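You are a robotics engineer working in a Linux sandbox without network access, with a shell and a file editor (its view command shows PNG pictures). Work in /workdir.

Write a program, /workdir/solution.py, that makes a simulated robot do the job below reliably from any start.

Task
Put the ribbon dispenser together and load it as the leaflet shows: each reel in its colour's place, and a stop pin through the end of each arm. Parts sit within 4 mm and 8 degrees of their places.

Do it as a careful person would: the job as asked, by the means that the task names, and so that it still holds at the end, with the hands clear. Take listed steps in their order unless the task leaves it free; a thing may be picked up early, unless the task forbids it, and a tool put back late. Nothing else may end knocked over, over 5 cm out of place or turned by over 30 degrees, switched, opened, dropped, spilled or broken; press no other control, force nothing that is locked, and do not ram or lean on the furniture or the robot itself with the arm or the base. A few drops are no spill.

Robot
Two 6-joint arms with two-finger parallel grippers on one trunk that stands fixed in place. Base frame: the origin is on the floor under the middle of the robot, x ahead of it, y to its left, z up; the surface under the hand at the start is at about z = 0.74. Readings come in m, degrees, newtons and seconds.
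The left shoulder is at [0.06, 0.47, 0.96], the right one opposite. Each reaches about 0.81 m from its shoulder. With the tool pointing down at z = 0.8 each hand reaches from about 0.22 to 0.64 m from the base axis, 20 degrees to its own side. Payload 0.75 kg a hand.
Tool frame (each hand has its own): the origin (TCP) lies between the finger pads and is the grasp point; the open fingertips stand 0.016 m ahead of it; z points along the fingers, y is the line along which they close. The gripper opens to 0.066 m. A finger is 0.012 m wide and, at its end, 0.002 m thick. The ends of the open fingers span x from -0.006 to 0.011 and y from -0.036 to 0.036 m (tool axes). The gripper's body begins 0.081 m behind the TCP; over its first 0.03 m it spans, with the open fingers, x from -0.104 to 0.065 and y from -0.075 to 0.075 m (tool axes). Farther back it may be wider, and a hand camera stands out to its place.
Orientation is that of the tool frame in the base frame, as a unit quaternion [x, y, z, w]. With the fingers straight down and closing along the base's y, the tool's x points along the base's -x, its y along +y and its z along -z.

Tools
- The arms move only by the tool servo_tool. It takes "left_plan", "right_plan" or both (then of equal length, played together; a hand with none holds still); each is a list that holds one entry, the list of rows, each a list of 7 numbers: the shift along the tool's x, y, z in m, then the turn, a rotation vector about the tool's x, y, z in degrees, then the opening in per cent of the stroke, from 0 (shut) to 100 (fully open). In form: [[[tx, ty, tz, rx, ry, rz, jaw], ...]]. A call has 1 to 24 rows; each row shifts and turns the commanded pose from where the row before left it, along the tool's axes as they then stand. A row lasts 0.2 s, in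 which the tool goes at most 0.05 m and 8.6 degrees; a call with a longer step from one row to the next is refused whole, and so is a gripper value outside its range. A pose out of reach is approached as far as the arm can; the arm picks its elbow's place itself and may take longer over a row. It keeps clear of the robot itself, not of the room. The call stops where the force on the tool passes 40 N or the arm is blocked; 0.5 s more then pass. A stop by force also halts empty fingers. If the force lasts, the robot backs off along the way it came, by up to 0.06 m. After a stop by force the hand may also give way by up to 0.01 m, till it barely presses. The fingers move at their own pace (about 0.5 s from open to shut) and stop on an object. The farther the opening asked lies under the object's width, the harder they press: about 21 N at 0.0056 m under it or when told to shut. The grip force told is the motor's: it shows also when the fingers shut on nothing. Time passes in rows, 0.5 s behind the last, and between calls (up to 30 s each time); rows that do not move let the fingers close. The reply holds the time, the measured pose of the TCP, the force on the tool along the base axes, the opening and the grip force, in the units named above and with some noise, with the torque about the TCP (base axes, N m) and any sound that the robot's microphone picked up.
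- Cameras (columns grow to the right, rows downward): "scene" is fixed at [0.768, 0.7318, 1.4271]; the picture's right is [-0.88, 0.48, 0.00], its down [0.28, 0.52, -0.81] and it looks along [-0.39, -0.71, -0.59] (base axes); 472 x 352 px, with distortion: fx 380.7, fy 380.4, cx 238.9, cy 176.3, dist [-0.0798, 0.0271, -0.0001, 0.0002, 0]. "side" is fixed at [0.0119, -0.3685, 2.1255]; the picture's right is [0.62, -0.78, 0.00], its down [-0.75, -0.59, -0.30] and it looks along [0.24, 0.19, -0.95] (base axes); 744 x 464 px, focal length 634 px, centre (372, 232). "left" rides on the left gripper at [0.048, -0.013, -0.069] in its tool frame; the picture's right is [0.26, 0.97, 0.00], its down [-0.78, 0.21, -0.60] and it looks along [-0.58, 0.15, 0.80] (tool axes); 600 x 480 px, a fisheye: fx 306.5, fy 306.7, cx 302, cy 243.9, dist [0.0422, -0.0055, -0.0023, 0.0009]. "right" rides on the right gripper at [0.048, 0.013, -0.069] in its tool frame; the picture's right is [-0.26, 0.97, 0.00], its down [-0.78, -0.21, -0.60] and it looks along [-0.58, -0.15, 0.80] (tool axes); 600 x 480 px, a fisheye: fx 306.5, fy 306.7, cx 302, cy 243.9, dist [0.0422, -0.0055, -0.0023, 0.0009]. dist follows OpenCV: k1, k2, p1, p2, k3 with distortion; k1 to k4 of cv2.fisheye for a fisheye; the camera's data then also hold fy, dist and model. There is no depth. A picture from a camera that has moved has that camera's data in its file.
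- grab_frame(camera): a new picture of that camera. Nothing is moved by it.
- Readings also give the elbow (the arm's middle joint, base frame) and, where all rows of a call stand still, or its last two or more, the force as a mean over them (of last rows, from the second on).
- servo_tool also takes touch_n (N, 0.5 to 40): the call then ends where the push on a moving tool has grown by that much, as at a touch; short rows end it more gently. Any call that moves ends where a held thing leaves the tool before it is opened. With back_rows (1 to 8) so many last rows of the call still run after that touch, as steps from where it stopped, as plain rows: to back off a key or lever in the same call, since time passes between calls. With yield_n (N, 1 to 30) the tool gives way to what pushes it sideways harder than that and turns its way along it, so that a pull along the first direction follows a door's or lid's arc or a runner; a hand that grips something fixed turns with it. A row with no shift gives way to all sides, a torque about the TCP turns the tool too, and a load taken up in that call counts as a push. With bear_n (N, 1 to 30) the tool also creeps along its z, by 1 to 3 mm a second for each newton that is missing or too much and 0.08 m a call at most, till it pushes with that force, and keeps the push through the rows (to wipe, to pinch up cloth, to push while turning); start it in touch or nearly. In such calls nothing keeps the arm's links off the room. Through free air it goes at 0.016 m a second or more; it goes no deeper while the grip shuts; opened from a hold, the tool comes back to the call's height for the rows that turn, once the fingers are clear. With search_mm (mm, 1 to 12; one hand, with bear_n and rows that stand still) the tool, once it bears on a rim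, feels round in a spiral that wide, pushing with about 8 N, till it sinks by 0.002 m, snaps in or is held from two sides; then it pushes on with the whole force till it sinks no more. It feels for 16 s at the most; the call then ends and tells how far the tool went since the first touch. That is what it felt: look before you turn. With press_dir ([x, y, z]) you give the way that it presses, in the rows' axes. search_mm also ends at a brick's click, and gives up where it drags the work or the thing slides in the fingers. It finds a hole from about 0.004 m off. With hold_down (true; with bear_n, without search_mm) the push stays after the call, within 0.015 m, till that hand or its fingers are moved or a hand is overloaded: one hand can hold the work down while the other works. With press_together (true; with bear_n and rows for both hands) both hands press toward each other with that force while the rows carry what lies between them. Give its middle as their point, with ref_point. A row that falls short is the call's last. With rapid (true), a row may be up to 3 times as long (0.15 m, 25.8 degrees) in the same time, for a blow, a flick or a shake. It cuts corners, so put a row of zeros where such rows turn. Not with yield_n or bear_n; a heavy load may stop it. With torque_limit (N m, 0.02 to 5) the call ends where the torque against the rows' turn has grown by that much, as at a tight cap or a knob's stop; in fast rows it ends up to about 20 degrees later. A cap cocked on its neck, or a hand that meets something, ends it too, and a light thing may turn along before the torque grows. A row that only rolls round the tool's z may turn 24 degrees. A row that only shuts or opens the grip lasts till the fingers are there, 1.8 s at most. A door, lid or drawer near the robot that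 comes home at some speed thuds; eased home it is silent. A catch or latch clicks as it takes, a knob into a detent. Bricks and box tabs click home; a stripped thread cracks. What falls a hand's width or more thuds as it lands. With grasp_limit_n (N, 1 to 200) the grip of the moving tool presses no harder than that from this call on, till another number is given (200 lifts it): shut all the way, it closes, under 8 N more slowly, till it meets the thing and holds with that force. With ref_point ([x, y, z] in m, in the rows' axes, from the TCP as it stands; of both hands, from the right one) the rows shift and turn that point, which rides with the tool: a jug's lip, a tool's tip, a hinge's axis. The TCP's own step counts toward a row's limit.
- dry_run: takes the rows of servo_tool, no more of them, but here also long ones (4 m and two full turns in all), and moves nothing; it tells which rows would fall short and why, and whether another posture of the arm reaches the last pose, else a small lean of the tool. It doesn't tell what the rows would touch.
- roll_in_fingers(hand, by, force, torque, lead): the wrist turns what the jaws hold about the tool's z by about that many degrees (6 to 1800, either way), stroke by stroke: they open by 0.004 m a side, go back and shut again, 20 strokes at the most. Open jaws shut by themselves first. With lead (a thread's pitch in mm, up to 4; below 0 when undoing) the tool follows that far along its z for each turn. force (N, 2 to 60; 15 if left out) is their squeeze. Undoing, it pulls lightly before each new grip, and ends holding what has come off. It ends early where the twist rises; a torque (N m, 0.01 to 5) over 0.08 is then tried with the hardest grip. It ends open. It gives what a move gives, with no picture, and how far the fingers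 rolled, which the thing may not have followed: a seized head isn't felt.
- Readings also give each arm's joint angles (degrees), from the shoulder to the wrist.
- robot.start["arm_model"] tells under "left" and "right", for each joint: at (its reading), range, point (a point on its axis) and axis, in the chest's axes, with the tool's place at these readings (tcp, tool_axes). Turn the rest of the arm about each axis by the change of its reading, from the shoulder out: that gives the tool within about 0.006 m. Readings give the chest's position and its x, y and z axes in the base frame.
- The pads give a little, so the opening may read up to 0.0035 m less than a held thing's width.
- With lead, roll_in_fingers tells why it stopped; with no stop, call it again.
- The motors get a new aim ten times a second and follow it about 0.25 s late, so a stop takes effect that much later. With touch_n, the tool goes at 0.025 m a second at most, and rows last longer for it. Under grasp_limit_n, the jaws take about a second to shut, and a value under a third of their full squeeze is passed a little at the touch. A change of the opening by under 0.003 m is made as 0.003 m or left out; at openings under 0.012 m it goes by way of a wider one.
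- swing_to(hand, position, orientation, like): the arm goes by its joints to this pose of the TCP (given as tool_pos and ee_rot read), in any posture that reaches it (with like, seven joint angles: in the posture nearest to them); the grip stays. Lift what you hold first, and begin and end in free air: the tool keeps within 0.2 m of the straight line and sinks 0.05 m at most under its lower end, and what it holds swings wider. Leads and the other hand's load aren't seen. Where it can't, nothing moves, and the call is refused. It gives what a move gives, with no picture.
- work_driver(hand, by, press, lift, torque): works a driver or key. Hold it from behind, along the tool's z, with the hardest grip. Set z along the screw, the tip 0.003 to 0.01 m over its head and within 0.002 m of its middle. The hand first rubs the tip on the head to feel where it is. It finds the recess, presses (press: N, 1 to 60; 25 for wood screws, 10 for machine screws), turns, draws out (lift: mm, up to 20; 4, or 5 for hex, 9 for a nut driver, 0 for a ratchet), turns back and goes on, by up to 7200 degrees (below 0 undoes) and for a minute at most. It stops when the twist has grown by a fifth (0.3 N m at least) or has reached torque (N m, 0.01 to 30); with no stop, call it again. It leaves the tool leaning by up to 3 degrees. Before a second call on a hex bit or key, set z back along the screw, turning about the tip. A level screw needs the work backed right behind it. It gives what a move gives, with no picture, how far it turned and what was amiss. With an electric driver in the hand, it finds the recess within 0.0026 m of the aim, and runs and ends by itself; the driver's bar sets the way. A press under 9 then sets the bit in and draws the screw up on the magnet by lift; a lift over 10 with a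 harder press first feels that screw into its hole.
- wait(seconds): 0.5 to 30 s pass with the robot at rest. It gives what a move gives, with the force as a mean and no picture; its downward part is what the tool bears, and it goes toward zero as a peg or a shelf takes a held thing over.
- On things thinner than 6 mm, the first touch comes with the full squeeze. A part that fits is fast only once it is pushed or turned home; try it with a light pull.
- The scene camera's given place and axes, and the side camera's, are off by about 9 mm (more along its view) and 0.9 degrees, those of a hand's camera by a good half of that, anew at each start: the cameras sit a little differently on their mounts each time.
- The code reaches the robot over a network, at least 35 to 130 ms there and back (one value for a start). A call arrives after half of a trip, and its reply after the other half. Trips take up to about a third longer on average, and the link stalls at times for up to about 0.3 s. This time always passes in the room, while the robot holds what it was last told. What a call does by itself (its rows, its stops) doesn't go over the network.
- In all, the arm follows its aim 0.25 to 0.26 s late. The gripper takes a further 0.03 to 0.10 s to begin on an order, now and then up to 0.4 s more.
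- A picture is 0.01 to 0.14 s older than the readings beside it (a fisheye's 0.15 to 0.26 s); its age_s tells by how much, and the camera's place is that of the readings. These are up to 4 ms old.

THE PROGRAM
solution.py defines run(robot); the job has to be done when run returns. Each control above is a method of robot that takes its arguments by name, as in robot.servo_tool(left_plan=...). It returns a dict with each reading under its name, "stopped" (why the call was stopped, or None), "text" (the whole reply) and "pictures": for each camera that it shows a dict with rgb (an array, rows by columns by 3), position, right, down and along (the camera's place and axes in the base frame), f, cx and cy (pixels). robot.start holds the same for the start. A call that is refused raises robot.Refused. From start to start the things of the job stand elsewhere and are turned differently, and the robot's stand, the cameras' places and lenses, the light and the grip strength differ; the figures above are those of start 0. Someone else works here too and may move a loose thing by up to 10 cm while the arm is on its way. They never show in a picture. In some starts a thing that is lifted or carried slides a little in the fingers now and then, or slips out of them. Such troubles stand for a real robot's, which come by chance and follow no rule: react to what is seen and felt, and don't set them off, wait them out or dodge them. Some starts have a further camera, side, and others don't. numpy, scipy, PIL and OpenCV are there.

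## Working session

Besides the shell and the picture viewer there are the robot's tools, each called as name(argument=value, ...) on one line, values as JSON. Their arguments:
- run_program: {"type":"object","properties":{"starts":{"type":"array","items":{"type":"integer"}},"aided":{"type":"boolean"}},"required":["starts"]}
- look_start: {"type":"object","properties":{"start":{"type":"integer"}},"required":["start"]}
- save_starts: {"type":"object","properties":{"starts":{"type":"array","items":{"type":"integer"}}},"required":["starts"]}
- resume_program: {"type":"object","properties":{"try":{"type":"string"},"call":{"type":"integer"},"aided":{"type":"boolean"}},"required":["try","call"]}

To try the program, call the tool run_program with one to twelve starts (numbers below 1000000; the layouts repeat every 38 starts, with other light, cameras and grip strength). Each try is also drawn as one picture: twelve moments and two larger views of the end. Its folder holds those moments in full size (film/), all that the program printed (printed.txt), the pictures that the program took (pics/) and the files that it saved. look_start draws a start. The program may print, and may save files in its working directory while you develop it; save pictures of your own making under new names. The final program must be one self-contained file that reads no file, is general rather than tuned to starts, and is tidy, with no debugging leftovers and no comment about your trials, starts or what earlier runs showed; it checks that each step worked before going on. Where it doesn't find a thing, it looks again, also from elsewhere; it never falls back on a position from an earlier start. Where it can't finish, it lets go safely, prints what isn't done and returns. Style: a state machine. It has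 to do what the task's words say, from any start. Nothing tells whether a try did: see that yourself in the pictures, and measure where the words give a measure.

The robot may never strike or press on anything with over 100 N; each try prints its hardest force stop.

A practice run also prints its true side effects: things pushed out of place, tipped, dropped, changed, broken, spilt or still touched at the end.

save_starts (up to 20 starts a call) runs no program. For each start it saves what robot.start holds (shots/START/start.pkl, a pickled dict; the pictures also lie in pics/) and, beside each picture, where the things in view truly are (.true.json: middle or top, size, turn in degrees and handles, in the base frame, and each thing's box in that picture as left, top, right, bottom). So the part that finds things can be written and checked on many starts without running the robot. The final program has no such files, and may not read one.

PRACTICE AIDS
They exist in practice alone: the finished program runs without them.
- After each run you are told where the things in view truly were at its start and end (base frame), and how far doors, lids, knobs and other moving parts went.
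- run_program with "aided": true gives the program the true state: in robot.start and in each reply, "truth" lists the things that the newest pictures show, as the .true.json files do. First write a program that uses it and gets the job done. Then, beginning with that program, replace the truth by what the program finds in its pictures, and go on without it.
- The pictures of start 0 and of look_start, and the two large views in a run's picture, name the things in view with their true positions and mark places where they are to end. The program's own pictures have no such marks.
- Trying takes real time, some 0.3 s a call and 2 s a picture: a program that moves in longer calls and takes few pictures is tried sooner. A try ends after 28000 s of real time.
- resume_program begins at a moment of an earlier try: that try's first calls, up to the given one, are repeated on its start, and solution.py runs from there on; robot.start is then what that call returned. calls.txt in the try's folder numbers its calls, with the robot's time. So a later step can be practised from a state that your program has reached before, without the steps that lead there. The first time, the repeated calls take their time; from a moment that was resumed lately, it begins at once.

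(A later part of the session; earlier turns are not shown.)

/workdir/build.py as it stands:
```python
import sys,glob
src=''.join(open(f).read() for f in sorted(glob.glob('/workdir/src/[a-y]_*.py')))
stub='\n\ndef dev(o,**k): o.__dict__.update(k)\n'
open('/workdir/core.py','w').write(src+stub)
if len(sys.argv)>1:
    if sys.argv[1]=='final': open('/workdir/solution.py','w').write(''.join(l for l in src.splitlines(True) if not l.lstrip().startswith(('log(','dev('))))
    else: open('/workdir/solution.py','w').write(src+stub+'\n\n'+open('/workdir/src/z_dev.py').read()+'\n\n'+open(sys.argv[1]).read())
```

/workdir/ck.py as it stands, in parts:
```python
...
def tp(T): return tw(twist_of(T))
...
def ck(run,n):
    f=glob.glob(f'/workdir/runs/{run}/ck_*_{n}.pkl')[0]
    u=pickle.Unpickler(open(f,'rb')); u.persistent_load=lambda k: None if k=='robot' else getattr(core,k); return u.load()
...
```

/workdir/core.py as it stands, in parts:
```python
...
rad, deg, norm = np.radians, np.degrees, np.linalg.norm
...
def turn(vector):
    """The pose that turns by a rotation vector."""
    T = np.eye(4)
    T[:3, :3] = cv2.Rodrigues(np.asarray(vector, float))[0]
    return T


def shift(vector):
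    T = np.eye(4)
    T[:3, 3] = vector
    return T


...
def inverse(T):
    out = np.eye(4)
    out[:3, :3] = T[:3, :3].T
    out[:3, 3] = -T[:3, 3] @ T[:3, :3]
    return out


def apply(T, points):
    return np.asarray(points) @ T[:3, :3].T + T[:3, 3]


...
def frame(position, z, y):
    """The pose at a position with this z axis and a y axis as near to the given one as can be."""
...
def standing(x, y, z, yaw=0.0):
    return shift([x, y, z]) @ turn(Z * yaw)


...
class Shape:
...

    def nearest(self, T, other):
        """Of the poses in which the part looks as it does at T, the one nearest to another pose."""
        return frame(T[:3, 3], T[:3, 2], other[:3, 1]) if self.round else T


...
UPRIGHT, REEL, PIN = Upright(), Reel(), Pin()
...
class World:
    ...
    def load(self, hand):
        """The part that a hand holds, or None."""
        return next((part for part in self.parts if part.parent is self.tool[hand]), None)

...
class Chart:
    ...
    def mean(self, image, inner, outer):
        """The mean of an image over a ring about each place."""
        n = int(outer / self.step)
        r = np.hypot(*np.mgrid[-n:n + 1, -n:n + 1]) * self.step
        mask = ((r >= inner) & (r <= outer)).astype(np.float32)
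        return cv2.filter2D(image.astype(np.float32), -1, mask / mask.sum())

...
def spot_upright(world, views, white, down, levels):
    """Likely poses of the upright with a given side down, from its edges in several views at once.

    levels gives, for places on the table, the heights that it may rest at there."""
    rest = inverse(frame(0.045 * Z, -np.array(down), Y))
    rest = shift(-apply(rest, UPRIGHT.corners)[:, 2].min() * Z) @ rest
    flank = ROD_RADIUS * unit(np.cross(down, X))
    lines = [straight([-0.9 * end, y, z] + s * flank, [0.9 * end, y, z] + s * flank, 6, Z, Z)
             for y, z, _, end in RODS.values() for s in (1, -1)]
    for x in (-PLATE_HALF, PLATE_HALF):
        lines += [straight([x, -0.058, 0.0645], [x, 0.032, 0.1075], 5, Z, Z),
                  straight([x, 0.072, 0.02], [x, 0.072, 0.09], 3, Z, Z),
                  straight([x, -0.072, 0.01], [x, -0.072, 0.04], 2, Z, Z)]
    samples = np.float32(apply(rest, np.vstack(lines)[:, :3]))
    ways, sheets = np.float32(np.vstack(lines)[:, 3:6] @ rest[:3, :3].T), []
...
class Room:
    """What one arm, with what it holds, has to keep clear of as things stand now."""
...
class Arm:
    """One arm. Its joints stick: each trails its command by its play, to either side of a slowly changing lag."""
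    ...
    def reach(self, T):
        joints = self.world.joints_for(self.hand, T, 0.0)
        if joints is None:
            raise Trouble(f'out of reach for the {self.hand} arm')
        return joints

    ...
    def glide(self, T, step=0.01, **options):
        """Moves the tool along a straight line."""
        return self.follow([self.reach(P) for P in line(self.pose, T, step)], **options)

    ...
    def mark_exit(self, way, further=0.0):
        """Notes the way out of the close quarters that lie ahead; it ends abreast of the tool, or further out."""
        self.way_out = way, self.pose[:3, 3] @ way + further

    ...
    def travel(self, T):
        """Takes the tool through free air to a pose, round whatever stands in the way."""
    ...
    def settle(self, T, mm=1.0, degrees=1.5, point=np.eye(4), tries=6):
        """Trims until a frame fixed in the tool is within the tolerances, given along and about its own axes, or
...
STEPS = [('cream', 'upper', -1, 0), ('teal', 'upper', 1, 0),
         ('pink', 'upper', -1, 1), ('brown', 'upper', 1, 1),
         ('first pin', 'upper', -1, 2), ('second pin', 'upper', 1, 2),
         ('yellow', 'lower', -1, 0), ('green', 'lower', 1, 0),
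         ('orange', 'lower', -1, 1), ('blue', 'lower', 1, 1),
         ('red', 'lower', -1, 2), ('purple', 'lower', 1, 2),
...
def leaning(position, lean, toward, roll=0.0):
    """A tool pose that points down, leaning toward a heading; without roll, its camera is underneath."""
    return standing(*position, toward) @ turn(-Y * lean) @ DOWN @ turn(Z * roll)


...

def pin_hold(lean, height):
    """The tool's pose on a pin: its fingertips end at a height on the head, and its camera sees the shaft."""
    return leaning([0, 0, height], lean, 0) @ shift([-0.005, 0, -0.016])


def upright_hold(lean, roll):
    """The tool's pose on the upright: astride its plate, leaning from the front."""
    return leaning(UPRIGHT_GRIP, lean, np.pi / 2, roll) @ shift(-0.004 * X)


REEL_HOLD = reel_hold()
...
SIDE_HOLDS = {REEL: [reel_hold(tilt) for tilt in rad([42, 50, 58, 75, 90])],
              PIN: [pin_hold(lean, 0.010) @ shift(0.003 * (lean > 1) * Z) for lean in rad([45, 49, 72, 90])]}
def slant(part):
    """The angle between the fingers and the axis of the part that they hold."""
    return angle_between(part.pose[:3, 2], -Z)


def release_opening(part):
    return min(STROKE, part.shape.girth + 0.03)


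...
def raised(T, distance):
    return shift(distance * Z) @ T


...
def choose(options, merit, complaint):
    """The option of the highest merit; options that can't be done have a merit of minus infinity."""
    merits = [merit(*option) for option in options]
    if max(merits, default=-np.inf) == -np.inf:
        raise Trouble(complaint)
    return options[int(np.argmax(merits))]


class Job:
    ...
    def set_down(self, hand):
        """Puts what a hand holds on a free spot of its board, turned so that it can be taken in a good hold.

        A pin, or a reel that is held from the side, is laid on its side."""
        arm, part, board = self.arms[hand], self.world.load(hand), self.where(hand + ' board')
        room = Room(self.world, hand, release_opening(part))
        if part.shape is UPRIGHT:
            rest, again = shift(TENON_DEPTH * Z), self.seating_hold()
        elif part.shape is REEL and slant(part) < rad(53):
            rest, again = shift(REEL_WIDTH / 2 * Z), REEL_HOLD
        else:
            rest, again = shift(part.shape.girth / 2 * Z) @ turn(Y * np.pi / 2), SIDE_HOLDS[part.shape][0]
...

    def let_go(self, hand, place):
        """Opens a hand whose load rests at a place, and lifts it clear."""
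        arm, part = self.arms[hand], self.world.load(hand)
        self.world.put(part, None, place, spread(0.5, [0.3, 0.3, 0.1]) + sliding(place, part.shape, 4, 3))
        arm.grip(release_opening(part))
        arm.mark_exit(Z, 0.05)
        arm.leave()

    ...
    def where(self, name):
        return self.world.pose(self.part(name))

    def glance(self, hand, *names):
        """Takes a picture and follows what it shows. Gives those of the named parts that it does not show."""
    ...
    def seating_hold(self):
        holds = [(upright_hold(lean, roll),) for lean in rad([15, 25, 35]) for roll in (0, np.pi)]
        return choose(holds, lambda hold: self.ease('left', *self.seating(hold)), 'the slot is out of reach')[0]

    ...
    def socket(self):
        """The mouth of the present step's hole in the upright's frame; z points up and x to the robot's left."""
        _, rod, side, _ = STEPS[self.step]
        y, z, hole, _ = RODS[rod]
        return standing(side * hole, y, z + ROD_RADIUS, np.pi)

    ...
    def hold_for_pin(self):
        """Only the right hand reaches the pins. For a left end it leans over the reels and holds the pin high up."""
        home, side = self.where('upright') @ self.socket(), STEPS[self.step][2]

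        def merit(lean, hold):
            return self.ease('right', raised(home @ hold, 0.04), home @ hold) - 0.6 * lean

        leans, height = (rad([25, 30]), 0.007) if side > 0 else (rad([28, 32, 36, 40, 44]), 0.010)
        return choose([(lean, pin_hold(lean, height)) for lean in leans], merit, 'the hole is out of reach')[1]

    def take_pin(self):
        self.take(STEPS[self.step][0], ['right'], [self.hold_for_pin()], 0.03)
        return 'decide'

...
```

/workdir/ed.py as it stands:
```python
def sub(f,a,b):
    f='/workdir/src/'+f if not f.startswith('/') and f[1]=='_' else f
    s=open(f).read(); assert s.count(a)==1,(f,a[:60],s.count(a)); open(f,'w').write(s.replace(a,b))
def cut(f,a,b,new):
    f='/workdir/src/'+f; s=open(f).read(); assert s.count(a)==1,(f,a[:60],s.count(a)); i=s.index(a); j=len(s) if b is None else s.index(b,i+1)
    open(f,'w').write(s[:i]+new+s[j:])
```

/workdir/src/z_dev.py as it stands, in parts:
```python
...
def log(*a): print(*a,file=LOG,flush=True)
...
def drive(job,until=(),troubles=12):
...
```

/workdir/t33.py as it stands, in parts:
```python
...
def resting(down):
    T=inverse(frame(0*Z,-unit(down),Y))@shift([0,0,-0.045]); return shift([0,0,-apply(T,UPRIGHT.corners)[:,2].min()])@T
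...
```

View /workdir/v/a.png

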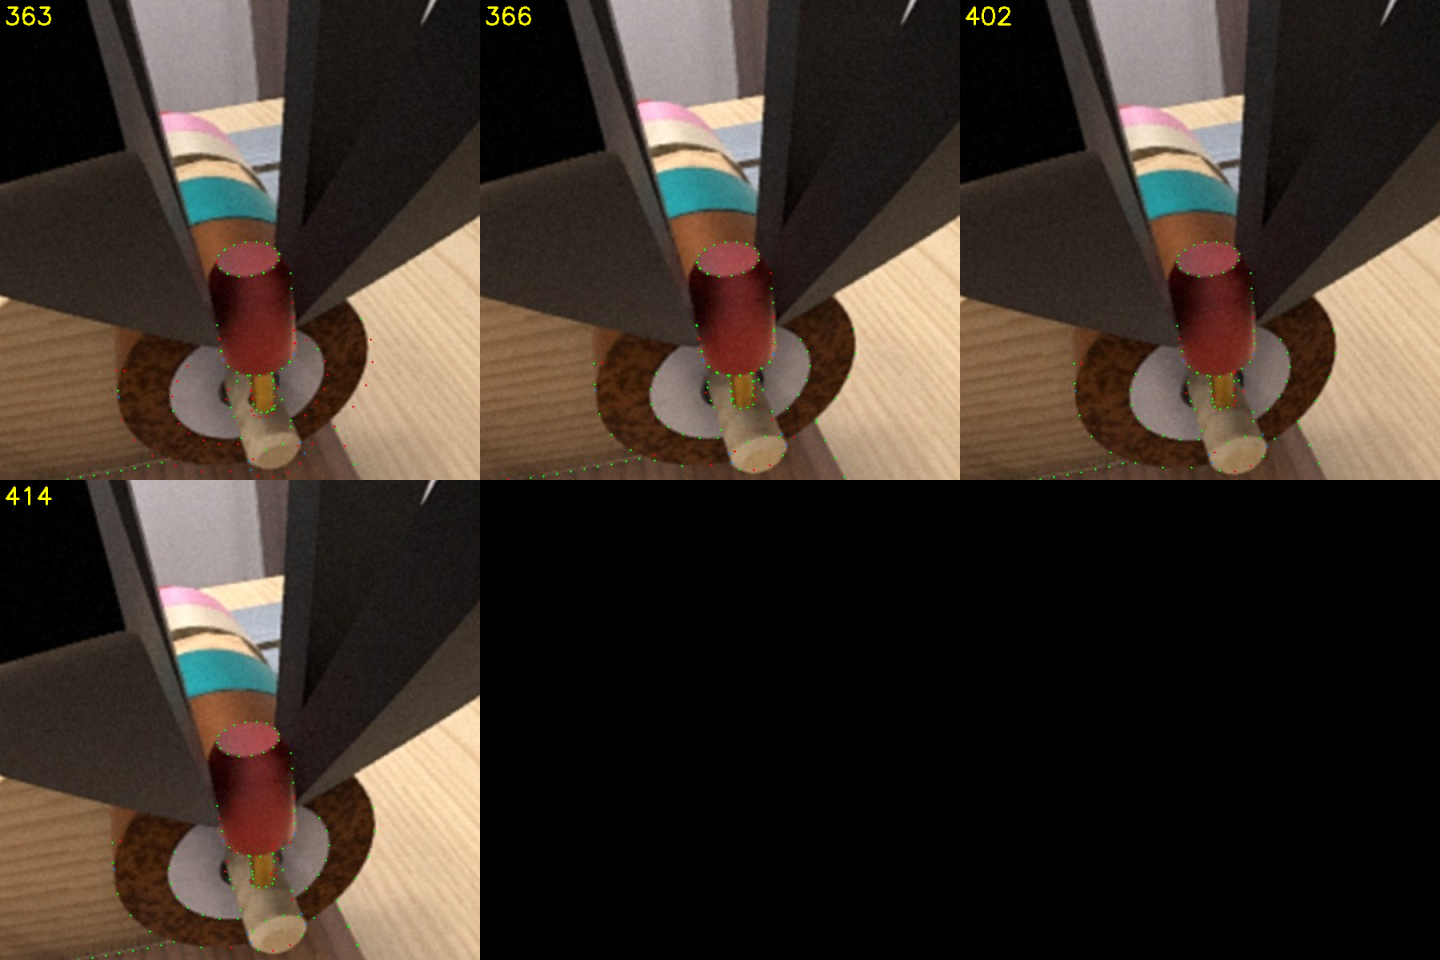

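```bash
cd /workdir && cat > t40.py <<'E'
import sys,glob,re,numpy as np
np.set_printoptions(suppress=True,precision=2,linewidth=200)
R={'L':[],'R':[]}
for run in sys.argv[1:]:
  for f in sorted(glob.glob(f'runs/{run}*/log.txt')):
    cur=None
    for l in open(f):
        m=re.match(r'in hand (\w+) pin \d \[([^\]]*)\]',l)
        if m:
            cur=dict(run=f.split('/')[1],name=m[1],o=np.array(m[2].split(),float),s=[],t=0,done=False); R['L' if m[1] in('first','third') else 'R'].append(cur)
        elif cur and not cur['done']:
            if l.startswith('sunk'): cur['s'].append(float(re.findall(r'\[([^\]]*)\]',l)[0].split()[2]))
            elif l.startswith('tried'): cur['t']+=1
            elif l.startswith(('STATE press','TROUBLE')): cur['done']=True
for k,v in R.items():
    o=np.array([c['o'] for c in v]); print(k,len(v),'mean',o.mean(0),'sd',o.std(0),'min',o.min(0),'max',o.max(0))
    print(' by x:'); 
    s=sorted(v,key=lambda c:c['o'][0])
    for c in s[:7]+s[-5:]: print('  ',c['run'],c['name'],c['o'][[0,2,4]],c['t'],c['s'])
    print(' shallowest:')
    for c in sorted([c for c in v if c['s']],key=lambda c:-c['s'][-1])[:7]: print('  ',c['run'],c['name'],c['o'][[0,2,4]],c['t'],c['s'])
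    print(' tries',np.bincount([c['t'] for c in v]))
E
python3 t40.py 046 049 056 058; diff <(sed -n '/def set_down/,/def let_go/p' /tmp/src_052/g_job.py) <(sed -n '/def set_down/,/def let_go/p' src/g_job.py) | grep "^<"; sed -n '/def put_down/,/def set_down/p' /tmp/src_052/g_job.py
```

```text
L 84 mean [-0.28 -0.27  1.23  0.17 -0.08  0.  ] sd [0.85 0.17 0.63 0.58 0.87 0.  ] min [-2.5  -0.79 -0.08 -1.14 -1.72 -0.  ] max [ 1.27  0.11  3.17  1.8   2.23 -0.  ]
 by x:
   049_start238 first [-2.5   1.28  1.92] 1 [-6.98]
   058_start391 first [-2.32  1.43  1.63] 2 [-8.61]
   058_start386 first [-1.93  1.54 -0.25] 1 [-4.48]
   049_start248 third [-1.79  1.02  1.38] 1 [-6.36]
   056_start323 first [-1.77  1.25  1.04] 2 [-6.92]
   046_start32 first [-1.75  0.86  1.26] 1 [-7.11]
   046_start35 first [-1.75  0.5   1.34] 1 [-7.97]
   049_start245 first [0.94 1.52 0.29] 1 [-5.99]
   046_start37 first [ 0.96  2.48 -0.9 ] 1 [-4.44]
   056_start326 first [ 0.98  0.62 -0.93] 3 [-6.44]
   058_start398 first [ 0.98  0.3  -1.47] 1 [-6.75]
   056_start334 third [ 1.27  1.8  -0.76] 2 [-5.95]
 shallowest:
   049_start258 first [-0.41  1.57 -0.79] 2 [-3.79, -3.66, -3.59, -3.92]
   046_start34 first [ 0.75  3.17 -0.17] 1 [-4.27]
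   056_start334 first [-0.81  1.49 -0.97] 1 [-4.34]
   058_start384 first [-0.5   2.38 -0.44] 1 [-4.34]
   046_start37 first [ 0.96  2.48 -0.9 ] 1 [-4.44]
   058_start386 first [-1.93  1.54 -0.25] 1 [-4.48]
   056_start324 first [-0.4   1.26 -0.32] 1 [-4.62]
 tries [ 0 57 16  6  2  1  1  1]
R 84 mean [-0.38 -0.31  1.25  0.06  0.12  0.  ] sd [0.71 0.12 0.87 0.39 0.62 0.  ] min [-2.39 -0.55 -2.14 -1.07 -2.54 -0.  ] max [ 1.16 -0.04  3.5   1.03  1.65 -0.  ]
 by x:
   058_start386 second [-2.39  1.43  1.  ] 2 [-1.83, -2.09, -2.14, -2.18]
   049_start239 second [-2.12  0.73  1.04] 2 [-2.99, -2.96, -2.81, -2.76]
   046_start31 fourth [-1.75  1.62  0.49] 8 [-1.51, -1.38, -1.47, -1.47]
   058_start384 fourth [-1.71  0.92  0.76] 6 [-8.22]
   049_start244 fourth [-1.7  1.8 -0.7] 2 [-8.12]
   058_start387 fourth [-1.63 -0.35  1.6 ] 2 [-7.37, -12.55]
   049_start245 fourth [-1.62  1.13  0.84] 1 [-5.69, -10.21]
   049_start250 fourth [ 0.62  1.79 -0.17] 2 [-8.25]
   046_start33 second [ 0.77  1.01 -0.52] 1 [-10.01]
   056_start314 fourth [0.77 1.5  0.27] 2 [-7.08, -12.88]
   049_start238 second [ 0.85  0.48 -0.27] 1 [-10.29]
   049_start244 second [ 1.16  1.74 -0.21] 1 [-5.58, -8.82]
 shallowest:
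   046_start31 fourth [-1.75  1.62  0.49] 8 [-1.51, -1.38, -1.47, -1.47]
   058_start386 second [-2.39  1.43  1.  ] 2 [-1.83, -2.09, -2.14, -2.18]
   049_start239 second [-2.12  0.73  1.04] 2 [-2.99, -2.96, -2.81, -2.76]
   058_start392 fourth [-1.36  0.04  0.74] 1 [-2.87, -3.17, -3.26, -3.25]
   056_start324 second [-0.16  0.52 -0.63] 1 [-7.86]
   046_start37 fourth [-1.13  0.38  1.65] 1 [-4.94, -7.9]
   056_start326 second [-1.14  0.79  1.1 ] 1 [-7.91]
 tries [ 0 52 18  6  1  3  1  0  1  1  1]
<         arm, part, room = self.arms[hand], self.world.load(hand), Room(self.world, hand)
<         board, height = self.where(hand + ' board'), -part.shape.corners[:, 2].min()
<         again = self.seating_hold() if part.shape is UPRIGHT else inverse(part.pose)
<             T = place @ inverse(part.pose)
<             ease = min(self.ease(hand, raised(T, 0.04), T), self.ease(hand, backed(place @ again, 0.07), place @ again))
<             return ease + 100 * min(room.gap(arm.reach(raised(T, 0.015))), 0.014) - abs(arm.reach(T)[5]) / 50
<         place, = choose([(board @ standing(x, y, height, spin),) for x, y, spin in spots], merit, 'there is no free spot')
    def put_down(self):
        """Stands what a hand holds on a free spot of its board, to take it anew. A pin can't stand and is kept."""
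        for hand, arm in self.arms.items():
            arm.leave()
            if self.world.load(hand) is not None and self.world.load(hand).shape is not PIN:
                self.set_down(hand)
        return 'decide'

    def set_down(self, hand):
```

```bash
cd /workdir && cat > e_tmp.py <<'E'
from ed import *
cut('g_job.py','def pin_hold(','def upright_hold(','''def pin_hold(lean, height, offset=0.005):
    """The tool's pose on a pin: its fingertips end at a height on the head, and its camera sees the shaft.

    The pin's axis passes the fingertips at an offset along the tool's x."""
    return leaning([0, 0, height], lean, 0) @ shift([-offset, 0, -0.016])


''')
cut('g_job.py','''        """Only the right hand reaches the pins.''','    def take_pin(','''        """Only the right hand reaches the pins. At a right end its fingertips have to pass down the last reel's face;
        for a left end it leans over the reels and holds the pin high up."""
        home, side = self.where('upright') @ self.socket(), STEPS[self.step][2]

        def merit(lean, hold):
            return self.ease('right', raised(home @ hold, 0.04), home @ hold) - 0.6 * lean

        if side > 0:
            options = [(lean, pin_hold(lean, 0.007, 0.003)) for lean in rad([25, 30])]
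        else:
            options = [(lean, pin_hold(lean, 0.010)) for lean in rad([28, 32, 36, 40, 44])]
        return choose(options, merit, 'the hole is out of reach')[1]

''')
cut('g_job.py','''        A pin, or a reel that is held from the side, is laid on its side."""''','    def let_go(','''        A reel that is held from the side is laid on its side, and so is a pin, as flat as the hand has room for."""
        arm, part, board = self.arms[hand], self.world.load(hand), self.where(hand + ' board')
        room = Room(self.world, hand, release_opening(part))
        if part.shape is UPRIGHT:
            tilts, again = [0], self.seating_hold()
        elif part.shape is REEL and slant(part) < rad(53):
            tilts, again = [0], REEL_HOLD
        else:
            tilts, again = [90] if part.shape is REEL else [90, 75, 65, 55], SIDE_HOLDS[part.shape][0]
        rests = [part.shape.resting(turn(Y * rad(tilt))) for tilt in tilts]

        def merit(spot, k):
            down, later = spot @ rests[k] @ inverse(part.pose), spot @ rests[0] @ again
            ease = self.ease(hand, raised(down, 0.05), down, raised(later, 0.05), later)
            if ease == -np.inf or room.gap(arm.reach(down)) < -0.001:
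                return -np.inf
            gap = min(0.014, *(room.gap(arm.reach(raised(T, 0.015))) for T in (down, later)))
            return ease + 100 * gap - abs(arm.reach(down)[5]) / 50 - 0.2 * k

        places = itertools.product(np.linspace(-0.1, 0.1, 6), (-0.07, -0.035, 0.035, 0.07), rad(np.arange(0, 360, 20)))
        options = [(board @ standing(x, y, 0, spin), k) for x, y, spin in places for k in range(len(rests))]
        spot, k = choose(options, merit, 'there is no free spot')

        def over(height):
            return raised(spot @ rests[k] @ inverse(part.pose), height)

        log('set down', part.name, tilts[k], tp(spot))
        arm.travel(over(0.04))
        self.glance(hand, part.name)
        arm.mark_exit(Z)
        arm.glide(over(0.008))
        arm.settle(over(0.008), mm=3, degrees=1.5)
        arm.glide(over(0), step=0.002, free=False)
        self.let_go(hand, spot @ rests[0])

''')
sub('b_shapes.py','''    def nearest(self, T, other):
        """Of the poses''','''    def resting(self, T):
        """The pose T, raised or lowered till the part touches the level z = 0."""
        return shift(-apply(T, self.corners)[:, 2].min() * Z) @ T

    def nearest(self, T, other):
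        """Of the poses''')
sub('e_finding.py',"""    rest = inverse(frame(0.045 * Z, -np.array(down), Y))
    rest = shift(-apply(rest, UPRIGHT.corners)[:, 2].min() * Z) @ rest
""","""    rest = UPRIGHT.resting(inverse(frame(0.045 * Z, -np.array(down), Y)))
""")
E
python3 e_tmp.py && cat > exp_p.py <<'E'
def run(robot):
    job=load(robot); job.visits.clear(); job.failures.clear(); drive(job,until=('take_reel',))
E
python3 build.py exp_p.py && python3 -c "import solution" && cat ck.py && cat > t41.py <<'E'
from ck import *
import core,time
job=ck('058_start386',517)
class Stop(Exception): pass
def tr(self,T): print('travel',tp(T), np.degrees(np.arccos(-T[2,2]))); raise Stop
Arm.travel=tr
core.log=lambda *a: print(*a); core.tp=tp
t=time.time()
try: job.set_down('right')
except Stop: print(time.time()-t)
E
python3 t41.py
```

```text
import core,pickle,glob,sys
from core import *
import numpy as np
np.set_printoptions(suppress=True,linewidth=200,precision=2)
def sd(C): s=np.sqrt(np.abs(np.diag(C))); return np.r_[s[:3]*1000,deg(s[3:])].round(2)
def tw(t): return np.r_[t[:3]*1000,deg(t[3:])].round(2)
def tp(T): return tw(twist_of(T))
core.log=print; core.tp=tp; core.sd=sd
def ck(run,n):
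    f=glob.glob(f'/workdir/runs/{run}/ck_*_{n}.pkl')[0]
    u=pickle.Unpickler(open(f,'rb')); u.persistent_load=lambda k: None if k=='robot' else getattr(core,k); return u.load()
def why(job,hand,q,width=None):
    """nearest obstacle and ball"""
    W=job.world; R=Room(W,hand,width); balls=R.body(hand,q,R.balls)
    H=np.maximum.reduceat(np.c_[balls[:,:3],np.ones(len(balls))]@R.planes.T,R.starts,axis=1)-balls[:,3:]
    names=['table','trunk']+['fence']*len(W.fences)+[p.name for p in W.parts if p.parent is not W.tool[hand] for _ in p.shape.solids]
    i,j=np.unravel_index(H.argmin(),H.shape); arm=(cdist(balls[:,:3],R.far[:,:3])-balls[:,3:]-R.far[:,3]).min()
    return f'{names[j]} {H[i,j]*1000:.1f} ball {(R.balls[i]*1000).round() if i<len(R.balls) else "arm"} other arm {arm*1000:.0f}'
set down second pin 75 [ 376.26 -422.07  758.      0.      0.    142.  ]
travel [ 359.55 -409.23  808.81  142.89  -49.42   64.69] 48.73075501451134
3.2687599658966064
```

```bash
cd /workdir && ls && wc -l solution.py src/*.py && cat build.py && cat exp_p.py exp.py
```

```text
__pycache__
ba.py
ba16.pkl
base.py
build.py
ck.py
core.py
dbg.py
dr.sh
e_tmp.py
ed.py
endpics.py
exp.py
exp1.py
exp2.py
exp3.py
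exp_drop.py
exp_p.py
exp_plain.py
exp_ten.py
lg.sh
lined.py
log.txt
mont.py
pics
pinlib.py
pins.py
pre.py
runs
sh.py
shots
solution.py
src
st.sh
start0
sv.py
t0.py
t1.py
t10.py
t11.py
t12.py
t13.py
t14.py
t15.py
t16.py
t17.py
t18.py
t19.py
t2.py
t20.py
t21.py
t22.py
t23.py
t24.py
t25.py
t26.py
t27.py
t28.py
t3.py
t30.py
t31.py
t32.py
t33.py
t34.py
t35.py
t36.py
t37.py
t38.py
t4.py
t40.py
t41.py
t5.py
t6.py
t7.py
t8.py
ten.py
v
  2505 solution.py
   212 src/a_geometry.py
   190 src/b_shapes.py
   213 src/c_vision.py
   197 src/d_world.py
   398 src/e_finding.py
   349 src/f_motion.py
   854 src/g_job.py
    83 src/z_dev.py
  5001 total
import sys,glob
src=''.join(open(f).read() for f in sorted(glob.glob('/workdir/src/[a-y]_*.py')))
stub='\n\ndef dev(o,**k): o.__dict__.update(k)\n'
open('/workdir/core.py','w').write(src+stub)
if len(sys.argv)>1:
    if sys.argv[1]=='final': open('/workdir/solution.py','w').write(''.join(l for l in src.splitlines(True) if not l.lstrip().startswith(('log(','dev('))))
    else: open('/workdir/solution.py','w').write(src+stub+'\n\n'+open('/workdir/src/z_dev.py').read()+'\n\n'+open(sys.argv[1]).read())
def run(robot):
    job=load(robot); job.visits.clear(); job.failures.clear(); drive(job,until=('take_reel',))
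def run(robot):
    job=load(robot); drive(job)
```

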